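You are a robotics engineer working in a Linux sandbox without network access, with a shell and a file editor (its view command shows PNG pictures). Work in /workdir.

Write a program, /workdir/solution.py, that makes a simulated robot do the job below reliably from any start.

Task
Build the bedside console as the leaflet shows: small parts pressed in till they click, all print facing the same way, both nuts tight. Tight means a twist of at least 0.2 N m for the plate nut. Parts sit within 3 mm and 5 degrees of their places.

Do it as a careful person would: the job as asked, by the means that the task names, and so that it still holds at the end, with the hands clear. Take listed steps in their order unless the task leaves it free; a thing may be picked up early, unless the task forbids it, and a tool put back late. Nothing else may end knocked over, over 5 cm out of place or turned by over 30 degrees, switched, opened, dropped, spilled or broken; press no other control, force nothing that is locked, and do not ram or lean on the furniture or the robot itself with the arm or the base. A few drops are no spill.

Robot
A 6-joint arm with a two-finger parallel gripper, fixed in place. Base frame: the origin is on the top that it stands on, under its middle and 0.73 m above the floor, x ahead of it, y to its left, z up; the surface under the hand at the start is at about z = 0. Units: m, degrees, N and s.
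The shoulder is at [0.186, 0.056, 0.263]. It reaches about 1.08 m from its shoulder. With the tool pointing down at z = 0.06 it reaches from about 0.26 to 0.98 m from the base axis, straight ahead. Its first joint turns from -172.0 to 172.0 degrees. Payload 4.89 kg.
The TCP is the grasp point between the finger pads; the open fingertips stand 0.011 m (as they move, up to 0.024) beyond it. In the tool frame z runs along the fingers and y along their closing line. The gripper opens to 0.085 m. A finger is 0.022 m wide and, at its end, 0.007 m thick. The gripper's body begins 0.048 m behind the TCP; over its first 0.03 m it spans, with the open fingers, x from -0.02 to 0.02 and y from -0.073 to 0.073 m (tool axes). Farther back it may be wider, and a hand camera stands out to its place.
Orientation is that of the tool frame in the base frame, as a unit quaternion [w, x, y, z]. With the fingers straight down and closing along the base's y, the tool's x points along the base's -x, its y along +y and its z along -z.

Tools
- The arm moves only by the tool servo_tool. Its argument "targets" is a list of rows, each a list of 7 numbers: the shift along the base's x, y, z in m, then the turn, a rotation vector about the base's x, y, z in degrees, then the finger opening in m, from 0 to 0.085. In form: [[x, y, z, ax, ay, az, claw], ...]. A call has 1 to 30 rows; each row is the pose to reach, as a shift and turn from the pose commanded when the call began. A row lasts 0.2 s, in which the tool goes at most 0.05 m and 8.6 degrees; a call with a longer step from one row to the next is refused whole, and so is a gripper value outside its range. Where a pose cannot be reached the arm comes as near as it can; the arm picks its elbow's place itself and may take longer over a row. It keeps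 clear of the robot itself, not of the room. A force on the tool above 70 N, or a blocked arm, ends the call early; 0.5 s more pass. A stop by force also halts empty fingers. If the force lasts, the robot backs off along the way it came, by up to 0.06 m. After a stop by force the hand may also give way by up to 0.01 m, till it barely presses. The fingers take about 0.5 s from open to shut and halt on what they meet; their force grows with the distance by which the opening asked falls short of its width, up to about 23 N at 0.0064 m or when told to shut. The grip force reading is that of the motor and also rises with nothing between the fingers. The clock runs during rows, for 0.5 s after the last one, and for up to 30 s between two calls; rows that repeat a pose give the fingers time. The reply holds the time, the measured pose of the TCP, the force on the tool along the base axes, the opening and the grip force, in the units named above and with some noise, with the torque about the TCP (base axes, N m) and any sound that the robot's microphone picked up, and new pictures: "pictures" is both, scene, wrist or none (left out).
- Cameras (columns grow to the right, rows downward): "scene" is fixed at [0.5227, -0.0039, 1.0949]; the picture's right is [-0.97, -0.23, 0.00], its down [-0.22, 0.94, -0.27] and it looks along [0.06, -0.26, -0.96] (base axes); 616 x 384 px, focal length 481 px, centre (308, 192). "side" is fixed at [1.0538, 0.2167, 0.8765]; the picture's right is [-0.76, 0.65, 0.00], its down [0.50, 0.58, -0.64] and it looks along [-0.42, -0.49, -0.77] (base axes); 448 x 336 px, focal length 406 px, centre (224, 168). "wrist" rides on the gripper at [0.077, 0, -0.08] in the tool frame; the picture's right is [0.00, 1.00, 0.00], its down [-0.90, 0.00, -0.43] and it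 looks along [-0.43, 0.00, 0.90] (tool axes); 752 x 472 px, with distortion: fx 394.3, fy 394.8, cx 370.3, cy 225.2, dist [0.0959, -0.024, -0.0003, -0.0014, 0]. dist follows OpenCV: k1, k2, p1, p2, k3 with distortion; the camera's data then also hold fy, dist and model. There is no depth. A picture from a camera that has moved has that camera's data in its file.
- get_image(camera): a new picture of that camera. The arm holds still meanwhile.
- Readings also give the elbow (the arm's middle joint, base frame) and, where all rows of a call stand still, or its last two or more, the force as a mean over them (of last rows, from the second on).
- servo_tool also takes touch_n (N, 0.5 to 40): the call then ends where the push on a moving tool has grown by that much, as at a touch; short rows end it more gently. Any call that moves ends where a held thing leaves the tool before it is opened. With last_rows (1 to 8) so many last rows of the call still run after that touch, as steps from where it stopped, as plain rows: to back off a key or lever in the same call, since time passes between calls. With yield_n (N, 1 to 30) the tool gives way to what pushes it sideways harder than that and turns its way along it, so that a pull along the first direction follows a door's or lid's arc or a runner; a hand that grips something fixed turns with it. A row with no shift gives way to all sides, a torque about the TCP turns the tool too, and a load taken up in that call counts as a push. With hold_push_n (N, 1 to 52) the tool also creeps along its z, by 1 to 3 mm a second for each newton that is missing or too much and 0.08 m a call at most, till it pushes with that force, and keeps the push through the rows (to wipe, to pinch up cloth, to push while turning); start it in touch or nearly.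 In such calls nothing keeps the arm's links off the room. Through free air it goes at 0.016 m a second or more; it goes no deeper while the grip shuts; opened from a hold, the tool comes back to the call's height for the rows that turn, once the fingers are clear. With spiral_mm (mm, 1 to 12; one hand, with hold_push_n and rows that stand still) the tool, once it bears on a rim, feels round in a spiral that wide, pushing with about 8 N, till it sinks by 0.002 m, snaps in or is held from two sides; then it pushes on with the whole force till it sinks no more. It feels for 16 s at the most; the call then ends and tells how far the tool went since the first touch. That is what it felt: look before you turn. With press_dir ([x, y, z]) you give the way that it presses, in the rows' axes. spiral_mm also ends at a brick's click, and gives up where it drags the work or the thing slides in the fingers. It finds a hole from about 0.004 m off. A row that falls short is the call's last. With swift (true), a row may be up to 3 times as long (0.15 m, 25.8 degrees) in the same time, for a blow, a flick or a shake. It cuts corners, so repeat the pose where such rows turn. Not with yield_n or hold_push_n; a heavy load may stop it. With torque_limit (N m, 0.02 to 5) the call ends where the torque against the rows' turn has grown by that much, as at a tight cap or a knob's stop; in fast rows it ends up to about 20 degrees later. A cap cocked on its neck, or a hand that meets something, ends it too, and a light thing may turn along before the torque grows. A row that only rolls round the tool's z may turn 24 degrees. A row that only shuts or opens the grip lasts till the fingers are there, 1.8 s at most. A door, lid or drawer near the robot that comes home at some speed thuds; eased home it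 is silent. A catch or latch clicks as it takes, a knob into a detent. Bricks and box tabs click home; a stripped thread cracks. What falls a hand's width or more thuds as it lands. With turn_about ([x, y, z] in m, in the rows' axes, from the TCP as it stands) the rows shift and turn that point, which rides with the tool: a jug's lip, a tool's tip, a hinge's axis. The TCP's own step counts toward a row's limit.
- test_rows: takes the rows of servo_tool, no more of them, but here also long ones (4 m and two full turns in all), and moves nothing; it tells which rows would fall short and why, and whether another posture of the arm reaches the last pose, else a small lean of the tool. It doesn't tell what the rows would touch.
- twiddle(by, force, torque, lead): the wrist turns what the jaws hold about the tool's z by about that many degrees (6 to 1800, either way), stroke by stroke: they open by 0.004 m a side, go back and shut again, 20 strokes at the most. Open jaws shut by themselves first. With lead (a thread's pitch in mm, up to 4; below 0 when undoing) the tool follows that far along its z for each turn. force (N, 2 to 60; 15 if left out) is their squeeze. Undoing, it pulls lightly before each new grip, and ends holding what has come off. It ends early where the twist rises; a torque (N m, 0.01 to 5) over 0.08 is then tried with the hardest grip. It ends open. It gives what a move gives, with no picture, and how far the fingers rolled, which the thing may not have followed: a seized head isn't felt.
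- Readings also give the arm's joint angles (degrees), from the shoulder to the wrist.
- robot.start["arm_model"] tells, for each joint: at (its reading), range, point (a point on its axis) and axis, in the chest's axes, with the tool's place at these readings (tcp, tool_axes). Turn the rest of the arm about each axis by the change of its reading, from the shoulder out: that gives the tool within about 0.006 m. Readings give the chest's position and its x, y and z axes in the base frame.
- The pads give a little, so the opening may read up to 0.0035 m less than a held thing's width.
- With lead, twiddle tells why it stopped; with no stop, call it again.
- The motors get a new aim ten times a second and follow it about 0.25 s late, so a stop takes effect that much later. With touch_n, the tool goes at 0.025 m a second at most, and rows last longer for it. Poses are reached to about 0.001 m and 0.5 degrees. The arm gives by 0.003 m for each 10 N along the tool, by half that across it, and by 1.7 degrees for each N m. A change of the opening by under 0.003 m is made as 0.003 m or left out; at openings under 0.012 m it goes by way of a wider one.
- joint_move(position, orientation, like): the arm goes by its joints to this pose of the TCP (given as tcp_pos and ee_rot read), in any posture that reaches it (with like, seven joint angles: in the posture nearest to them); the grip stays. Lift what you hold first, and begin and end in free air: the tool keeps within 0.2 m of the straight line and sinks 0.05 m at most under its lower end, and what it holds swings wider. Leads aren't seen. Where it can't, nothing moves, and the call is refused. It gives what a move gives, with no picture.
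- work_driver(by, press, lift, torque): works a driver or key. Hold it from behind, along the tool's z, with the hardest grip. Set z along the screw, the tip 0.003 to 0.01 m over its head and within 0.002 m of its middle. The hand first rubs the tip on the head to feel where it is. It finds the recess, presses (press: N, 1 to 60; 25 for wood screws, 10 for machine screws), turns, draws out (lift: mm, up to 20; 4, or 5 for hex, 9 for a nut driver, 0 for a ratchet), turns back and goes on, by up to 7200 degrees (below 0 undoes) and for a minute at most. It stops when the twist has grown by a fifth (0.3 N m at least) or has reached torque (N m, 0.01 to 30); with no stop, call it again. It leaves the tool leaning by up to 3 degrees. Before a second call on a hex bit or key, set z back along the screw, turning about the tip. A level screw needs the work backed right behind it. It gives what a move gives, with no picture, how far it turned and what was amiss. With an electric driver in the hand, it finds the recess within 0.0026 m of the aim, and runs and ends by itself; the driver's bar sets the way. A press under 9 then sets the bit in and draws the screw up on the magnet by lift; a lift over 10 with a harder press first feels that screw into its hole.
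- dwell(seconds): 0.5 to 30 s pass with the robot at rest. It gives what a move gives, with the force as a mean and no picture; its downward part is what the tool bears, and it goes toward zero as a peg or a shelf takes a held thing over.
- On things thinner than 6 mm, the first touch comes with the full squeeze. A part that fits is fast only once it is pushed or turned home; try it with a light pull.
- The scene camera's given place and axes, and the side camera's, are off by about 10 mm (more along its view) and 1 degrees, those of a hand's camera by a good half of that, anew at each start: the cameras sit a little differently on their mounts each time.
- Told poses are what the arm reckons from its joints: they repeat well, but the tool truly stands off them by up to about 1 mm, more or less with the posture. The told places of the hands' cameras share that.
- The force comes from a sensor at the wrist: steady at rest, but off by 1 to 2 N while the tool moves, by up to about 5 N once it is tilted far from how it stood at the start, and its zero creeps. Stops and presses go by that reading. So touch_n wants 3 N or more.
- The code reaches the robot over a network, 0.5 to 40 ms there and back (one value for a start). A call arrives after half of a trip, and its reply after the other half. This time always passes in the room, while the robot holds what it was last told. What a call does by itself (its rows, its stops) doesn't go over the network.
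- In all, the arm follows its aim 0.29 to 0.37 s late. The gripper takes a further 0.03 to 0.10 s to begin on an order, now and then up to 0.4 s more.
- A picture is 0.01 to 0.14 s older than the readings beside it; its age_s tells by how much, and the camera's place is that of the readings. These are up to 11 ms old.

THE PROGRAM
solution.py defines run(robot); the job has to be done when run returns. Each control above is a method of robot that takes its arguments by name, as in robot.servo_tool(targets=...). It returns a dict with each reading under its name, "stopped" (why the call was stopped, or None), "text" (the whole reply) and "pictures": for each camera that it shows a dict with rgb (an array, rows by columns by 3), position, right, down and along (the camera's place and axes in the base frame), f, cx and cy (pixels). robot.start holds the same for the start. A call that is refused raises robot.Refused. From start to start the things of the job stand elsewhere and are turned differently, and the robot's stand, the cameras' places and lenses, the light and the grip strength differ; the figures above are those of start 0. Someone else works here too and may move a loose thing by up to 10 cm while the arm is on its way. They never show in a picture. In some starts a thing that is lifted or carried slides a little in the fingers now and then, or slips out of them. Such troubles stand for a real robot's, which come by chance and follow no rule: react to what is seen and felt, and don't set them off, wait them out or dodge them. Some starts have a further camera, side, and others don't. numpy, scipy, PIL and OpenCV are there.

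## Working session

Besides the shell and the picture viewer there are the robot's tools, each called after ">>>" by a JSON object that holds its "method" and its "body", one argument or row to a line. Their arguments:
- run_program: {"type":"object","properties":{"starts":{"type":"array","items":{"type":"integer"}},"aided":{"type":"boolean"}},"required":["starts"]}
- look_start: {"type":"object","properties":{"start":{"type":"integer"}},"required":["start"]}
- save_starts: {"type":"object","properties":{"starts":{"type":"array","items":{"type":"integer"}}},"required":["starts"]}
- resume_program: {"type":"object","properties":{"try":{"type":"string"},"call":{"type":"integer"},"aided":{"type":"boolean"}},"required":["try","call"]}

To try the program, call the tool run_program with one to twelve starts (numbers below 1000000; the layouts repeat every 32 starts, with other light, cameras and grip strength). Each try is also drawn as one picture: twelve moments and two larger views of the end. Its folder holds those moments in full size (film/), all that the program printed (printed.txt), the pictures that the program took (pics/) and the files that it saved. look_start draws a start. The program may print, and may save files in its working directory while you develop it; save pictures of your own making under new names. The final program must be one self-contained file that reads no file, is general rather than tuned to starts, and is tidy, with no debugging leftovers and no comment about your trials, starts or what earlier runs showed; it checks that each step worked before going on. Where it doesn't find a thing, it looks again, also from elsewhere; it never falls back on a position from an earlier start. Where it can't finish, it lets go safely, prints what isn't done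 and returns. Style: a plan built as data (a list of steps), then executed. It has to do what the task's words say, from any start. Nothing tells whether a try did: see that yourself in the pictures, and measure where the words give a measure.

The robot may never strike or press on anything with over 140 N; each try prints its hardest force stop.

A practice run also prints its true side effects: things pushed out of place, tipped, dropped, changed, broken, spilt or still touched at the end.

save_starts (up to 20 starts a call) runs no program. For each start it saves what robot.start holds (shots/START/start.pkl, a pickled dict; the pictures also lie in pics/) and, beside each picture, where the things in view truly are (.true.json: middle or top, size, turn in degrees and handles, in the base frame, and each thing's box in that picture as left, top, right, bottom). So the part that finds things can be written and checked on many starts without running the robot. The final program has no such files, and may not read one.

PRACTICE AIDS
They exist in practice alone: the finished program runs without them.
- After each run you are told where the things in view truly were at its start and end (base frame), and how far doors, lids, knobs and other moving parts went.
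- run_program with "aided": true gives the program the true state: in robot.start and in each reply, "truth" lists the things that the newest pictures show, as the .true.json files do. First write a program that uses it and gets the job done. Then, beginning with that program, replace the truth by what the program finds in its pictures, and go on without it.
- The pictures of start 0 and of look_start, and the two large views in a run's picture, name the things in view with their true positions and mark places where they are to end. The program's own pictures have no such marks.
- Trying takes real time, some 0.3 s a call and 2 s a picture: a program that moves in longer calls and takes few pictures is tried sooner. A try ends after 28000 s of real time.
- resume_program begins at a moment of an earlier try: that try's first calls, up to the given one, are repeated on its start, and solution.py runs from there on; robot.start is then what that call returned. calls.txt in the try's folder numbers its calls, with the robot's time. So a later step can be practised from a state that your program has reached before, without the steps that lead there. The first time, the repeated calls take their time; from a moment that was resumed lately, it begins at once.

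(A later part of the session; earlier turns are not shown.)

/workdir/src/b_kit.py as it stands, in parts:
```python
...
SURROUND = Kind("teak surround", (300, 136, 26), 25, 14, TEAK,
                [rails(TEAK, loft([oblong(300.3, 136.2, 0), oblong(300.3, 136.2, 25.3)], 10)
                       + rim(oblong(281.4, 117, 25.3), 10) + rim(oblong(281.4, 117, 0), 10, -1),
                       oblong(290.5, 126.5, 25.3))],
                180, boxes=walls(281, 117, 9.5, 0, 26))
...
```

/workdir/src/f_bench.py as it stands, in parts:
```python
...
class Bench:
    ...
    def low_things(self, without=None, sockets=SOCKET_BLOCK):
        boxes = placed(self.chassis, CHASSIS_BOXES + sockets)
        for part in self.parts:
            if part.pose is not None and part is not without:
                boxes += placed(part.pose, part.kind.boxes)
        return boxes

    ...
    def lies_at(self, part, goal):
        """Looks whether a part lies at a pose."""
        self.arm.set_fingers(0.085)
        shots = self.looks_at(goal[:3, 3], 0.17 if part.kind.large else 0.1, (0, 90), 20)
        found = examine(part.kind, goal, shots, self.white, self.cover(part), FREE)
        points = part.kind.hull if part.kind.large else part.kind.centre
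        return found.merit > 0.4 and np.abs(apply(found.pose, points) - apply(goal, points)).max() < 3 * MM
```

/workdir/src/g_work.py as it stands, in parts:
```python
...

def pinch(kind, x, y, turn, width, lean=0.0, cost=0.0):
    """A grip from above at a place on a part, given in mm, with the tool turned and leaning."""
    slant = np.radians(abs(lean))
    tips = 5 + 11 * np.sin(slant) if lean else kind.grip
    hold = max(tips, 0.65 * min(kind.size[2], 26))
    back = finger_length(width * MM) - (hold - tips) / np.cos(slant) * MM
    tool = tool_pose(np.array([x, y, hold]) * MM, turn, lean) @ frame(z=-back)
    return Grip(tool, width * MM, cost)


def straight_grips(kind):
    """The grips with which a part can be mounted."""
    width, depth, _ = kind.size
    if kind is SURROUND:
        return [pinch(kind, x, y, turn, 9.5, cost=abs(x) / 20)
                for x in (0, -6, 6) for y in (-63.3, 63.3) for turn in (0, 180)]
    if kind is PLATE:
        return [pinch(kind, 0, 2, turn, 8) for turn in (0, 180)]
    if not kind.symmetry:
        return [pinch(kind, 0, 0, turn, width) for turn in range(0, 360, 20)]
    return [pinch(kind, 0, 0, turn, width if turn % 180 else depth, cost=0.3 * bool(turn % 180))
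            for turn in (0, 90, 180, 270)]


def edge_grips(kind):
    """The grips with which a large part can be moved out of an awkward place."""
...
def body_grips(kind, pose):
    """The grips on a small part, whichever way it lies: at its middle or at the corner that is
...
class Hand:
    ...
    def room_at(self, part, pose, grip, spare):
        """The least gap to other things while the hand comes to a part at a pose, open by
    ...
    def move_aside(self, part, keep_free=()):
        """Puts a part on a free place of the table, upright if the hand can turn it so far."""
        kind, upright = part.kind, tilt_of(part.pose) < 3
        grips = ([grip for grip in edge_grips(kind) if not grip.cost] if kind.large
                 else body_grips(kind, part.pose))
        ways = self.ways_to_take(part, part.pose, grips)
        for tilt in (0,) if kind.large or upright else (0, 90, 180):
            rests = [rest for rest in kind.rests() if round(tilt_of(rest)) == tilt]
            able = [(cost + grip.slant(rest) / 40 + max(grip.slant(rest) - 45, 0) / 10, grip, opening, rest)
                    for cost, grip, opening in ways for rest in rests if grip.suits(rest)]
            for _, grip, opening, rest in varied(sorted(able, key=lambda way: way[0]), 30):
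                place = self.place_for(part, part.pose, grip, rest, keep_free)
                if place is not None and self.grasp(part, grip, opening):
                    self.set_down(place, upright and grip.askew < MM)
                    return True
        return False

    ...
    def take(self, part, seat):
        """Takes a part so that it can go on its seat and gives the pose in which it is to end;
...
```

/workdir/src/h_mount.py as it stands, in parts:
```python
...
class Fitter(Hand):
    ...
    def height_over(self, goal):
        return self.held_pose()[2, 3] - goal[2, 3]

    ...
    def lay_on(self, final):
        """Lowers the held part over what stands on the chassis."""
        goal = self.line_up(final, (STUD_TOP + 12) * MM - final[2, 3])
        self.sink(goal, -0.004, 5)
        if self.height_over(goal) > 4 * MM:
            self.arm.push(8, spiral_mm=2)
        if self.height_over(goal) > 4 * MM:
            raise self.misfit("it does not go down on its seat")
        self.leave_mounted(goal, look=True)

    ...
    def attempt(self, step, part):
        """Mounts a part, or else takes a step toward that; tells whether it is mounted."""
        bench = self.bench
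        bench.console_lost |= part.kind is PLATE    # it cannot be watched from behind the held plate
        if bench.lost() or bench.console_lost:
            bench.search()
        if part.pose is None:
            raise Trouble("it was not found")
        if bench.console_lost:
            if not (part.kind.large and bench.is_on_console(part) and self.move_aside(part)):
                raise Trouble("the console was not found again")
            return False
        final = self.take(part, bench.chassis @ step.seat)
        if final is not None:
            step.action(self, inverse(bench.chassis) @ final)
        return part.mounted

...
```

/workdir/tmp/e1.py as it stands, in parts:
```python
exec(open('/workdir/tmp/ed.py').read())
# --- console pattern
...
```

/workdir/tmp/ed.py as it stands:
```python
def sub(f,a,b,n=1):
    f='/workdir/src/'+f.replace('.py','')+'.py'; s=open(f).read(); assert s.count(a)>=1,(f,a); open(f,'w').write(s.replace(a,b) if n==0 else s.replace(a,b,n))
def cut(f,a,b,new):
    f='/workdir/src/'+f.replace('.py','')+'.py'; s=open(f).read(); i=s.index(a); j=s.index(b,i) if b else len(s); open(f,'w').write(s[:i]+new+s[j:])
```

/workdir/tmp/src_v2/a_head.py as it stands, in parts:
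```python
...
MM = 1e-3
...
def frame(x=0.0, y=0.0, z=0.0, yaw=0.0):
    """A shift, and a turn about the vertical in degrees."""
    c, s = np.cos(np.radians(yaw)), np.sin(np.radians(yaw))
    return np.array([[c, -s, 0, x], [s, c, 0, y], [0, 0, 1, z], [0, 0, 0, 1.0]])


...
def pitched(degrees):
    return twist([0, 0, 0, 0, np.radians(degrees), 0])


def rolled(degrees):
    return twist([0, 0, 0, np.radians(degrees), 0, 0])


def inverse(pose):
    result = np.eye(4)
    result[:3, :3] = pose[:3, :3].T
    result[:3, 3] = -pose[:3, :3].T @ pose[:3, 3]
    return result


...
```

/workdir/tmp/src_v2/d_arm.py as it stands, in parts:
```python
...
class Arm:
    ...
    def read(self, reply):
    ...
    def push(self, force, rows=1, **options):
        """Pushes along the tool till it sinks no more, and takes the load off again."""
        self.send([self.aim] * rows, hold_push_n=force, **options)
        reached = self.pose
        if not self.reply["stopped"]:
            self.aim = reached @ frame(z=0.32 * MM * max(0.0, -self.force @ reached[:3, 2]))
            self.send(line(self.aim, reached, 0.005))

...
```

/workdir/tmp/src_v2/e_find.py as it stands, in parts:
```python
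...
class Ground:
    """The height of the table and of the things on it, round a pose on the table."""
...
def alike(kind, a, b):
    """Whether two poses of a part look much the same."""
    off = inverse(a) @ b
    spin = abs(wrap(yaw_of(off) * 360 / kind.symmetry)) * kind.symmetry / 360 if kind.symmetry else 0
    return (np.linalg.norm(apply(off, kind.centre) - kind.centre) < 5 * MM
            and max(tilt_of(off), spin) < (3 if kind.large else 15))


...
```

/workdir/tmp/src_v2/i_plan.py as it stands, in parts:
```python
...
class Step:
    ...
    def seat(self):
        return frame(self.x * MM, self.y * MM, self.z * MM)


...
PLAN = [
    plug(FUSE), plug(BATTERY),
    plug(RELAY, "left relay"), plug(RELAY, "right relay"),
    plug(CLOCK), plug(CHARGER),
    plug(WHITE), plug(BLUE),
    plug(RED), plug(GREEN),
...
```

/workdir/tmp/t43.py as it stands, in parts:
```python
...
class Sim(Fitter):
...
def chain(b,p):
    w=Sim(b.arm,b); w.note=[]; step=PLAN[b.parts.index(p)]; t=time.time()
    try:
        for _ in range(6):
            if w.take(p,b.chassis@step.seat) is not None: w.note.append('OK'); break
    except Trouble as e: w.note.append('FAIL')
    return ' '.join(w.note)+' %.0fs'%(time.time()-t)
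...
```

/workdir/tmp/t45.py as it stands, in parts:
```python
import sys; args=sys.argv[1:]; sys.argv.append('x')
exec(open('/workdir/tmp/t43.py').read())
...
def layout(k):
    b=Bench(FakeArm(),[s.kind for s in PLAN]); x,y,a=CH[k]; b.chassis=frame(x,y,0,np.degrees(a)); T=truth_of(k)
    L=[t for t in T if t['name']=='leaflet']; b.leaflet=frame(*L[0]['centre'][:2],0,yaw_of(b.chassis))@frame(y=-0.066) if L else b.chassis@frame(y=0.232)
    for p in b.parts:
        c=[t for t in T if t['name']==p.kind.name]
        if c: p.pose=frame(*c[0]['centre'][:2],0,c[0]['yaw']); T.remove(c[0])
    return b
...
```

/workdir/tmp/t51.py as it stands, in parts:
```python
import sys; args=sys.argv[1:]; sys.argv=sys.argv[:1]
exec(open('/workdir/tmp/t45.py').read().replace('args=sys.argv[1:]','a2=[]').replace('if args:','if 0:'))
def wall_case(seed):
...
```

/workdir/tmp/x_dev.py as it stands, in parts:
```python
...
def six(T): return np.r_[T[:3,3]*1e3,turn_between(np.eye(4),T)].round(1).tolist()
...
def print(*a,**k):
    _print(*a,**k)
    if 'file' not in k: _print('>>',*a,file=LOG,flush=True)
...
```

>>> {"method": "run_program", "body": {
  "starts": [46,52,55,56],
  "aided": true
}}

```text
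start 46: the program ran to its end; ended at 1695 s after 982 calls; force stops 0; side effects: none; picture: runs/033_start46/film.png
truly, at the start (base frame, m): teak surround middle [0.857, -0.343, 0.013], turned -87.0 degrees; face plate middle [0.343, -0.334, 0.012], turned -96.0 degrees; block battery middle [0.843, -0.148, 0.009], turned -116.0 degrees; relay middle [0.483, -0.474, 0.012], turned 111.0 degrees; relay middle [0.355, -0.579, 0.012], turned -91.0 degrees; fuse middle [0.728, -0.179, 0.012], turned -41.0 degrees; clock module middle [0.652, -0.494, 0.018], turned -175.0 degrees; charging module middle [0.565, -0.443, 0.018], turned -8.0 degrees; dimmer module middle [0.487, -0.021, 0.022], turned 178.0 degrees; white switch middle [0.488, -0.221, 0.019], turned -135.0 degrees; blue switch middle [1.0, -0.305, 0.019], turned -90.0 degrees; red switch middle [0.51, -0.119, 0.019], turned -156.0 degrees; green switch middle [0.663, -0.173, 0.019], turned 119.0 degrees; dimmer cap middle [0.775, -0.135, 0.009], turned 100.0 degrees; plate nut middle [0.156, -0.331, 0.01], turned 5.0 degrees; plate nut middle [0.155, -0.469, 0.01], turned -110.0 degrees
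truly, at the end (base frame, m): teak surround middle [0.602, -0.331, 0.029], turned 0.0 degrees; face plate middle [0.602, -0.332, 0.054], turned -180.0 degrees; block battery middle [0.59, -0.366, 0.025], turned -180.0 degrees; relay middle [0.517, -0.366, 0.028], turned -179.0 degrees; relay middle [0.546, -0.366, 0.028], turned -180.0 degrees; fuse middle [0.502, -0.298, 0.027], turned 1.0 degrees; clock module middle [0.685, -0.366, 0.034], turned 180.0 degrees; charging module middle [0.634, -0.366, 0.034], turned -179.0 degrees; dimmer module middle [0.548, -0.298, 0.038], turned 91.0 degrees; white switch middle [0.703, -0.298, 0.035], turned -179.0 degrees; blue switch middle [0.667, -0.298, 0.035], turned -180.0 degrees; red switch middle [0.631, -0.298, 0.035], turned -180.0 degrees; green switch middle [0.595, -0.298, 0.035], turned -179.0 degrees; dimmer cap middle [0.548, -0.298, 0.059], turned 69.0 degrees; plate nut middle [0.729, -0.331, 0.055], turned -156.0 degrees; plate nut middle [0.475, -0.331, 0.055], turned -146.0 degrees
SHIFT 20 117 -1
fuse: the console is not where it was
SHIFT 13 246 3
relay: the console is not where it was
SHIFT 13 274 -3
white switch: the console is not where it was
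SHIFT 8 283 -2
green switch: the console is not where it was
SHIFT 70 64 -12
teak surround: the console is not where it was
SHIFT 13 324 0
face plate: it does not go down on its seat
SHIFT 20 208 -4
dimmer cap: the console is not where it was
SHIFT 20 90 0
plate nut: the console is not where it was
SHIFT 13 84 -3
plate nut: the console is not where it was
DONE
calls 982 1695.1 1165

start 52: the program ran to its end; ended at 1811 s after 988 calls; force stops 0; side effects: none; picture: runs/033_start52/film.png
truly, at the start (base frame, m): teak surround middle [0.912, -0.285, 0.013], turned -90.0 degrees; face plate middle [0.342, -0.29, 0.012], turned -97.0 degrees; block battery middle [1.022, -0.159, 0.009], turned 65.0 degrees; relay middle [0.48, -0.424, 0.012], turned -129.0 degrees; relay middle [0.53, -0.392, 0.012], turned 3.0 degrees; fuse middle [1.016, -0.351, 0.012], turned 107.0 degrees; clock module middle [0.758, -0.401, 0.018], turned -44.0 degrees; charging module middle [0.614, -0.424, 0.018], turned -42.0 degrees; dimmer module middle [0.547, -0.139, 0.022], turned 116.0 degrees; white switch middle [0.754, -0.156, 0.019], turned -116.0 degrees; blue switch middle [0.684, -0.14, 0.019], turned -131.0 degrees; red switch middle [0.685, -0.015, 0.019], turned -7.0 degrees; green switch middle [0.745, -0.085, 0.019], turned 72.0 degrees; dimmer cap middle [0.615, -0.051, 0.009], turned -114.0 degrees; plate nut middle [0.203, -0.304, 0.01], turned -85.0 degrees; plate nut middle [0.42, -0.047, 0.01], turned 108.0 degrees
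truly, at the end (base frame, m): teak surround middle [0.65, -0.281, 0.029], turned 0.0 degrees; face plate middle [0.65, -0.281, 0.054], turned 180.0 degrees; block battery middle [0.638, -0.316, 0.025], turned 180.0 degrees; relay middle [0.565, -0.316, 0.028], turned -179.0 degrees; relay middle [0.594, -0.316, 0.028], turned 1.0 degrees; fuse middle [0.55, -0.248, 0.027], turned 180.0 degrees; clock module middle [0.733, -0.316, 0.034], turned 179.0 degrees; charging module middle [0.682, -0.316, 0.034], turned 180.0 degrees; dimmer module middle [0.596, -0.248, 0.038], turned 90.0 degrees; white switch middle [0.751, -0.248, 0.035], turned -179.0 degrees; blue switch middle [0.715, -0.248, 0.035], turned 180.0 degrees; red switch middle [0.679, -0.248, 0.035], turned -180.0 degrees; green switch middle [0.643, -0.248, 0.035], turned -179.0 degrees; dimmer cap middle [0.596, -0.248, 0.059], turned -133.0 degrees; plate nut middle [0.523, -0.281, 0.055], turned -105.0 degrees; plate nut middle [0.777, -0.281, 0.055], turned -124.0 degrees
SHIFT 5 83 0
relay: the console is not where it was
SHIFT 40 75 1
relay: the console is not where it was
SHIFT 8 234 0
white switch: the console is not where it was
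SHIFT 20 120 1
green switch: the console is not where it was
SHIFT 20 323 -1
teak surround: the console is not where it was
SHIFT 70 152 7
face plate: it does not go down on its seat
face plate: it does not lie on its seat
SHIFT 70 266 10
dimmer cap: the console is not where it was
SHIFT 8 150 0
plate nut: the console is not where it was
SHIFT 70 70 4
plate nut: the console is not where it was
DONE
calls 988 1811.5 1247

start 55: the program ran to its end; ended at 2002 s after 1122 calls; force stops 0; side effects: none; picture: runs/033_start55/film.png
truly, at the start (base frame, m): teak surround middle [0.882, -0.358, 0.013], turned -83.0 degrees; face plate middle [0.324, -0.329, 0.012], turned -90.0 degrees; block battery middle [0.763, -0.155, 0.009], turned 133.0 degrees; relay middle [0.575, -0.477, 0.012], turned 57.0 degrees; relay middle [0.346, -0.55, 0.012], turned -42.0 degrees; fuse middle [1.018, -0.313, 0.012], turned -155.0 degrees; clock module middle [0.683, -0.461, 0.018], turned 60.0 degrees; charging module middle [0.527, -0.449, 0.018], turned -22.0 degrees; dimmer module middle [0.458, -0.215, 0.022], turned -45.0 degrees; white switch middle [0.663, -0.013, 0.019], turned 84.0 degrees; blue switch middle [0.552, -0.179, 0.019], turned -56.0 degrees; red switch middle [0.459, -0.092, 0.019], turned 50.0 degrees; green switch middle [0.58, -0.118, 0.019], turned -91.0 degrees; dimmer cap middle [0.623, -0.212, 0.009], turned -37.0 degrees; plate nut middle [0.181, -0.242, 0.01], turned 19.0 degrees; plate nut middle [0.207, -0.354, 0.01], turned 81.0 degrees
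truly, at the end (base frame, m): teak surround middle [0.6, -0.328, 0.029], turned 0.0 degrees; face plate middle [0.6, -0.328, 0.054], turned 180.0 degrees; block battery middle [0.587, -0.364, 0.025], turned 179.0 degrees; relay middle [0.514, -0.363, 0.028], turned 0.0 degrees; relay middle [0.543, -0.363, 0.028], turned 0.0 degrees; fuse middle [0.499, -0.295, 0.027], turned 179.0 degrees; clock module middle [0.682, -0.364, 0.034], turned -180.0 degrees; charging module middle [0.631, -0.364, 0.034], turned 180.0 degrees; dimmer module middle [0.546, -0.295, 0.038], turned -90.0 degrees; white switch middle [0.7, -0.296, 0.035], turned -179.0 degrees; blue switch middle [0.664, -0.296, 0.035], turned -180.0 degrees; red switch middle [0.628, -0.296, 0.035], turned 179.0 degrees; green switch middle [0.592, -0.296, 0.035], turned -179.0 degrees; dimmer cap middle [0.546, -0.295, 0.059], turned -71.0 degrees; plate nut middle [0.472, -0.328, 0.055], turned 150.0 degrees; plate nut middle [0.726, -0.329, 0.055], turned 18.0 degrees
SHIFT 5 105 -1
SHIFT 70 355 5
relay: the console is not where it was
SHIFT 5 211 1
white switch: the console is not where it was
SHIFT 13 78 3
green switch: the console is not where it was
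SHIFT 13 214 -4
teak surround: the console is not where it was
SHIFT 5 317 1
face plate: it does not go down on its seat
face plate: it does not lie on its seat
face plate: it does not lie on its seat
face plate: it does not lie on its seat
face plate: it does not lie on its seat
face plate: it does not lie on its seat
face plate: it does not lie on its seat
SHIFT 20 240 -4
dimmer cap: the console is not where it was
SHIFT 8 38 -2
plate nut: the console is not where it was
SHIFT 8 211 1
plate nut: the console is not where it was
DONE
calls 1122 2001.7 1339

start 56: the program ran to its end; ended at 1974 s after 1063 calls; force stops 0; side effects: none; picture: runs/033_start56/film.png
truly, at the start (base frame, m): teak surround middle [0.792, 0.278, 0.013], turned -47.0 degrees; face plate middle [0.417, -0.054, 0.012], turned -46.0 degrees; block battery middle [0.94, 0.329, 0.009], turned 99.0 degrees; relay middle [0.584, -0.033, 0.012], turned -167.0 degrees; relay middle [0.673, -0.017, 0.012], turned -11.0 degrees; fuse middle [0.571, 0.419, 0.012], turned -52.0 degrees; clock module middle [0.702, 0.051, 0.018], turned -136.0 degrees; charging module middle [0.477, 0.203, 0.018], turned 171.0 degrees; dimmer module middle [0.306, 0.208, 0.022], turned -103.0 degrees; white switch middle [0.875, 0.412, 0.019], turned 66.0 degrees; blue switch middle [0.504, 0.346, 0.019], turned -128.0 degrees; red switch middle [0.537, 0.241, 0.019], turned -126.0 degrees; green switch middle [0.564, 0.306, 0.019], turned 67.0 degrees; dimmer cap middle [0.422, 0.253, 0.009], turned -137.0 degrees; plate nut middle [0.357, -0.14, 0.01], turned 29.0 degrees; plate nut middle [0.294, -0.162, 0.01], turned -78.0 degrees
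truly, at the end (base frame, m): teak surround middle [0.586, 0.12, 0.029], turned -135.0 degrees; face plate middle [0.588, 0.12, 0.054], turned -135.0 degrees; block battery middle [0.603, 0.087, 0.025], turned -135.0 degrees; relay middle [0.552, 0.035, 0.028], turned -135.0 degrees; relay middle [0.572, 0.056, 0.028], turned 45.0 degrees; fuse middle [0.493, 0.072, 0.028], turned -135.0 degrees; clock module middle [0.67, 0.154, 0.034], turned -135.0 degrees; charging module middle [0.634, 0.118, 0.034], turned -134.0 degrees; dimmer module middle [0.525, 0.105, 0.038], turned -134.0 degrees; white switch middle [0.635, 0.215, 0.035], turned -134.0 degrees; blue switch middle [0.61, 0.19, 0.035], turned -135.0 degrees; red switch middle [0.584, 0.164, 0.035], turned -135.0 degrees; green switch middle [0.559, 0.139, 0.035], turned -135.0 degrees; dimmer cap middle [0.525, 0.105, 0.059], turned -131.0 degrees; plate nut middle [0.677, 0.21, 0.055], turned -116.0 degrees; plate nut middle [0.497, 0.031, 0.055], turned -44.0 degrees
SHIFT 5 72 0
SHIFT 40 100 7
relay: the console is not where it was
SHIFT 70 344 -10
white switch: the console is not where it was
SHIFT 20 264 0
green switch: the console is not where it was
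SHIFT 5 271 0
teak surround: it does not lie on its seat
teak surround: no grip reaches it
teak surround: no grip reaches it
teak surround: no grip reaches it
teak surround: no grip reaches it
teak surround: no grip reaches it
teak surround: no grip reaches it
teak surround: no grip reaches it
teak surround: no grip reaches it
teak surround: no grip reaches it
teak surround: no grip reaches it
teak surround: no grip reaches it
teak surround: no grip reaches it
teak surround: no grip reaches it
teak surround: no grip reaches it
teak surround: no grip reaches it
FAILED the teak surround could not be mounted
SHIFT 70 305 0
face plate: it does not go down on its seat
SHIFT 13 29 2
dimmer cap: the console is not where it was
SHIFT 20 251 1
plate nut: the console is not where it was
SHIFT 13 28 -1
plate nut: the console is not where it was
DONE
calls 1063 1973.5 1425
```

```bash
cd /workdir && for s in 55 52; do awk '/== face/,/== dimmer cap/' runs/033_start$s/log.txt | grep -v "search\|touch$\|review" | cut -c1-175 | head -$((s==55?34:22)); echo; done; awk '/== teak/,/== face/' runs/033_start56/log.txt | cut -c1-175 | head -18
```

```text
== face plate 490 857.2
  console 0.7 1514 [-0.1 -0.4 -0.1]
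  console 0.7 1515 [-0.1 -0.4 -0.1]
  console 0.7 1514 [-0.1 -0.4 -0.1]
  grasp #505 True slant 0 w 0.008 0.0081 grip N 33.4
>> SHIFT 5 317 1
  console 0.0 0 [0. 0. 0.]
  sunk to 13.4
   #511 [8, 2] t 898.8 z 0.082 F [1.7, -1.4, -1.6] Tz 0.03 w 0.0081 went: [0.002, -0.0013, -0.0055] | stopped in row 1: sank
>> face plate: it does not go down on its seat
  console 0.7 1522 [-3.7  2.9 -0.9]
  console 0.7 1519 [-3.8  3.  -1.1]
  console 0.7 1519 [-3.8  3.  -1.1]
  seek #537 face plate True [(0.83, 68, 0), (0.83, 68, 0), (0.83, 68, 0)] ([0.2, 2.5, -0.4], 0.5, 'tilt', 0, 0) at [-143.0, -186.5, 0.0]
  grasp #545 True slant 0 w 0.008 0.0081 grip N 33.3
  console 0.0 0 [0. 0. 0.]
  sunk to 2.0
  release [-0.4  0.4  2. ] Tz -0.04
  lies False 0.71 [1.1, -0.3, 1.5, -0.2, -0.6, 0.1] ([1.2, 0.9, -2.4], 0.0, 'tilt', 0, 1)
>> face plate: it does not lie on its seat
  console 0.55 1525 [0.4 0.  0.1]
  console 0.52 1517 [ 0.4 -1.3  0.2]
  console 0.11 1262 [-158.4  -82.6  -20. ]
  seek #580 face plate True [(0.8, 68, 1), (0.8, 68, 1), (0.8, 68, 1)] ([0.6, 1.5, -0.4], 0.0, 'tilt', 1, 1) at [0.9, -0.7, 44.0]
  grasp #587 True slant 1 w 0.008 0.0081 grip N 33.2
  is fast
  sunk to 1.8
  release [ 1.4 -0.1  1.8] Tz 0.04
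  lies False 0.72 [0.8, -0.6, 1.7, -0.3, -0.6, 0.1] ([1.2, 0.9, -2.4], 0.0, 'tilt', 0, 1)
>> face plate: it does not lie on its seat
  console 0.55 1525 [0.2 0.  0. ]
  console 0.52 1518 [ 0.3 -1.4  0.2]
  console 0.11 1266 [-159.7  -82.9  -19.9]
  seek #617 face plate True [(0.8, 68, 1), (0.8, 68, 1), (0.8, 67, 1)] ([0.9, 1.7, -0.4], -0.0, 'tilt', 1, 1) at [0.6, -0.8, 44.0]

== face plate 562 966.9
  console 0.64 1470 [-0.  0. -0.]
  console 0.64 1470 [-0.  0.  0.]
  console 0.64 1470 [-0.  0. -0.]
  grasp #576 True slant 0 w 0.008 0.0081 grip N 34.6
>> SHIFT 70 152 7
  console 0.0 0 [0. 0. 0.]
  sunk to 11.4
   #587 [8, 2] t 1023.5 z 0.0838 F [-2.9, -2.3, 4.6] Tz 0.05 w 0.0081 went: [0.0014, 0.0017, -0.0003]
>> face plate: it does not go down on its seat
  console 0.32 1491 [-0.2  0.2  0.5]
  console 0.54 1432 [ 57.1 -41.5  -7.4]
  console 0.62 1411 [ 57.4 -40.1  -6.6]
  seek #613 face plate True [(0.77, 62, 0), (0.77, 62, 0), (0.77, 61, 0)] ([-0.4, -0.7, -0.9], 0.7, 'tilt', 0, 0) at [-191.9, -161.5, 0.0]
  grasp #623 True slant 0 w 0.008 0.0081 grip N 35.0
  console 0.0 0 [0. 0. 0.]
  sunk to 2.0
  release [-0.1 -0.4  2. ] Tz -0.03
  lies False 0.64 [-0.2, 1.1, 1.1, -0.3, -0.7, 0.4] ([0.8, -0.3, -2.9], 0.0, 'tilt', 0, 1)
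>> face plate: it does not lie on its seat
  console 0.53 1468 [-0.1  0.1  0.1]
  console 0.14 1238 [-150.3  -84.2  -17.7]

== teak surround 453 743.5
  review #457 0.78 [] ([1.1, 0.0, 0.2], -0.0, 'tilt', 0, 0)
  grasp #460 True slant 0 w 0.0095 0.01 grip N 26.1
>> SHIFT 5 271 0
  console 0.49 392 [ 0.7  0.  -0.2]
   #470 [5] t 771.8 z 0.0625 F [1.4, -0.6, -2.5] Tz -0.19 w 0.01 stopped in row 14: touch
  sunk to 7.9
   #471 [8, 2] t 780.0 z 0.054 F [0.7, -0.4, -0.5] Tz -0.12 w 0.01 went: [0.0004, -0.0034, -0.0052] | stopped in row 1: sank
  release [ 2.3  2.9 -0. ] Tz -0.12
  lies False 0.58 [-0.4, 2.8, 1.0, 0.9, -0.7, -0.5] ([-1.6, 3.5, 0.2], 0.0, 'tilt', 0, 0)
>> teak surround: it does not lie on its seat
  search #481 ['teak surround']
  console 0.62 1419 [-0.4  2.   0.4]
  console 0.61 1420 [-0.5  1.9  0.5]
  console 0.78 1406 [-0.4  4.8  0.2]
  seek #498 teak surround True [(0.89, 107, 0), (0.89, 101, 0), (0.89, 98, 0)] ([1.2, 0.1, -0.3], 0.2, 'tilt', 0, 0) at [0.8, -0.4, 15.4]
  moved aside False
  moved aside False
```

```bash
cd /workdir && cat > tmp/t52.py <<'E'
import sys; sys.argv=sys.argv[:1]
exec(open('/workdir/tmp/t45.py').read().replace('args=sys.argv[1:]','args=[]'))
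b=layout(24); i=11; p=b.parts[i]
for s,q in list(zip(PLAN,b.parts))[:i]: q.pose,q.mounted=b.chassis@s.seat,True
w=Sim(b.arm,b); p.pose=b.chassis@PLAN[i].seat
for g in straight_grips(SURROUND): print(six(g.pose)[:2],[round(float(w.room_at(p,p.pose,g,s))*1e3,1) for s in (0.006,0.004)],end='; ')
print()
rng=np.random.default_rng(0); G=Ground(b.chassis,b.low_things(p)); bad=0
for k in range(40):
    # rests with one or two corners up on the guides
    d=rng.normal(0,0.003,2); ax=rng.choice(4); t=np.degrees(0.008/(0.136 if ax<2 else 0.3))*(1-2*(ax%2))
    p.pose=b.chassis@PLAN[i].seat@frame(*d,0.004,rng.normal(0,1.5))@(rolled(t) if ax<2 else pitched(t)); at=p.pose
    c=chain(b,p)
    if 'OK' not in c or k<3: print(six(inverse(b.chassis)@at).round(1),c)
E
python3 tmp/t52.py; for d in runs/033*; do awk '/^== /{k=$2} /sunk to|lies/{if(k=="teak") print substr($0,1,100)}' $d/log.txt; done
```

```text
[ -0.  -63.3] [-8.1, -7.1]; [  0.  -63.3] [-8.1, -7.1]; [-0.  63.3] [-1.0, -0.9]; [ 0.  63.3] [-1.0, -0.9]; [ -6.  -63.3] [-6.0, -6.0]; [ -6.  -63.3] [-6.0, -6.0]; [-6.  63.3] [-1.0, -0.9]; [-6.  63.3] [-1.0, -0.9]; [  6.  -63.3] [-8.1, -7.1]; [  6.  -63.3] [-8.1, -7.1]; [ 6.  63.3] [-1.0, -0.9]; [ 6.  63.3] [-1.0, -0.9]; 
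[ 0.4 -0.4 20.  -3.4 -0.   0.2] FAIL 3s
[-1.6  1.1 20.   3.4  0.1  2. ] round 3/16 ->+z0@0 round 0/16 OK 1s
[ 2.8 -2.1 20.   0.   1.5 -0.9] FAIL 5s
[ 0.1 -7.  20.  -0.  -1.5 -0.3] FAIL 5s
[ 4.1 -2.  20.  -0.   1.5  1.4] FAIL 5s
[ 0.3 -2.2 20.   0.   1.5 -1.4] FAIL 3s
[ 1.1 -2.  20.  -0.   1.5  1.2] FAIL 2s
[ 4.5 -3.8 20.   0.  -1.5  2.3] FAIL 4s
[ 5.5 -4.  20.  -3.4  0.  -1. ] FAIL 4s
[ 2.8  0.2 20.  -3.4 -0.   0.3] FAIL 5s
[-1.9 -1.1 20.  -3.4  0.  -1.6] FAIL 4s
[-4.  -4.2 20.   0.  -1.5  1.5] FAIL 2s
[-0.5 -3.2 20.   0.  -1.5  1.3] FAIL 3s
[-3.8 -2.1 20.  -0.  -1.5 -3.4] r cap 0/16 ->+z0@0 FAIL 3s
[ 1.2 -1.7 20.  -0.   1.5  0.2] FAIL 0s
[ 3.4 -7.1 20.   0.  -1.5  1.8] FAIL 2s
  sunk to 0.4
  lies True 0.78 [-0.4, 0.7, -0.5, 0.0, 0.0, 0.1] ([0.4, 0.1, -1.1], 0.3, 'tilt', 0, 0)
  sunk to 0.3
  lies True 0.75 [0.0, -0.7, -0.6, 0.2, 0.1, 0.1] ([0.9, -0.2, -0.9], 0.1, 'tilt', 0, 0)
  sunk to 0.9
  lies True 0.77 [0.3, 0.5, -0.3, 0.1, -0.0, 0.0] ([0.1, 1.4, -0.4], 0.1, 'tilt', 0, 0)
  sunk to 7.9
  lies False 0.58 [-0.4, 2.8, 1.0, 0.9, -0.7, -0.5] ([-1.6, 3.5, 0.2], 0.0, 'tilt', 0, 0)
```

```bash
cd /workdir && cat > tmp/e2.py <<'E'
exec(open('/workdir/tmp/ed.py').read())
sub('h_mount','''        if self.height_over(goal) > 4 * MM:
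            self.arm.push(8, spiral_mm=2)
        if self''','''        for stuck_at in (1.2 * MM, 4 * MM):
            if self.height_over(goal) > stuck_at:
                self.arm.push(8, spiral_mm=2)
        if self''')
sub('h_mount','''        final = self.take(part, bench.chassis @ step.seat)
''','''        seat = bench.chassis @ step.seat
        if part.kind.large and alike(part.kind, part.pose, seat) and bench.lies_at(part, seat):
            part.pose, part.mounted = seat, True
            return True
        final = self.take(part, seat)
''')
sub('g_work','''def pinch(kind, x, y, turn, width, lean=0.0, cost=0.0):''','''def pinch(kind, x, y, turn, width, lean=0.0, cost=0.0, higher=0.0):''')
sub('g_work','''    tips = 5 + 11 * np.sin(slant) if lean else kind.grip
''','''    tips = 5 + 11 * np.sin(slant) if lean else kind.grip + higher
''')
sub('g_work','''        return [pinch(kind, x, y, turn, 9.5, cost=abs(x) / 20)
                for x in (0, -6, 6) for y in (-63.3, 63.3) for turn in (0, 180)]''','''        return [pinch(kind, x, y, turn, 9.5, cost=abs(x) / 20 + higher, higher=higher)
                for x in (0, -6, 6) for y in (-63.3, 63.3) for turn in (0, 180) for higher in (0, 5)]''')
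sub('g_work','''        grips = ([grip for grip in edge_grips(kind) if not grip.cost] if kind.large
                 else body_grips(kind, part.pose))''','''        grips = (straight_grips(kind) + [grip for grip in edge_grips(kind) if not grip.cost]
                 if kind.large else body_grips(kind, part.pose))''')
E
python3 tmp/e2.py; python3 tmp/t52.py | tail -n +2;  timeout 400 python3 tmp/t26.py | grep -i "und\|ate\|FAIL" 
```

```text
[ 0.4 -0.4 20.  -3.4 -0.   0.2] round 3/16 ->+z0@0 round 0/16 OK 2s
[-1.6  1.1 20.   3.4  0.1  2. ] round 3/16 ->+z0@0 round 0/16 OK 2s
[ 2.8 -2.1 20.   0.   1.5 -0.9] round 2/16 OK 0s
6 6s ate45/16; nut9/16; nut18/16
15 8s ule0/16; tch0/16; ate15/16,slid70; cap18/16
18 6s und30/16,slid70; nut9/16; nut18/16
20 5s use36/16; ery18/16; lay0/6; und0/16,slid30
25 2s ate0/16,slid30
26 6s ule9/16; ate15/16,slid70; nut9/16
31 8s lay0/16; tch0/10; ate15/16,slid49; nut27/16; nut18/16
```

```bash
cd /workdir; ls; wc -l src/*; cat build.py; cat mkres.py
```

```text
body.py
build.py
dev.py
fitgeo.py
lib0.py
lib1.py
mkres.py
montage.py
pics
runs
shots
solution.py
src
start0
tmp
v0.py
   133 src/a_head.py
   225 src/b_kit.py
   244 src/c_camera.py
   247 src/d_arm.py
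   353 src/e_find.py
   296 src/f_bench.py
   381 src/g_work.py
   202 src/h_mount.py
    53 src/i_plan.py
  2134 total
import sys,glob
parts=[open(f).read() for f in sorted(glob.glob('/workdir/src/[a-y]_*.py'))]
extra=[open(f).read() for f in sys.argv[1:]]
open('/workdir/solution.py','w').write(''.join(parts)+''.join('\n\n'+e for e in extra))
"""mkres.py RUN CALL -> tmp/x_state.py ; no args: fresh start"""
import sys,pickle,base64
if len(sys.argv)<3: open('/workdir/tmp/x_state.py','w').write('RESUME=None\n'); sys.exit()
D=pickle.load(open(f'/workdir/runs/{sys.argv[1]}/out.pkl','rb')); n=int(sys.argv[2])
S=D.get('check',{}).get(n) or {k:D[k] for k in ('chassis','mount','leaflet','white','parts')}
print('checkpoint' if n in D.get('check',{}) else 'final state', [k for k in D.get('check',{}) if k!='seeks'])
open('/workdir/tmp/x_state.py','w').write('RESUME=(%d,pickle.loads(base64.b64decode(%r)))\n'%(n,base64.b64encode(pickle.dumps(S))))
```

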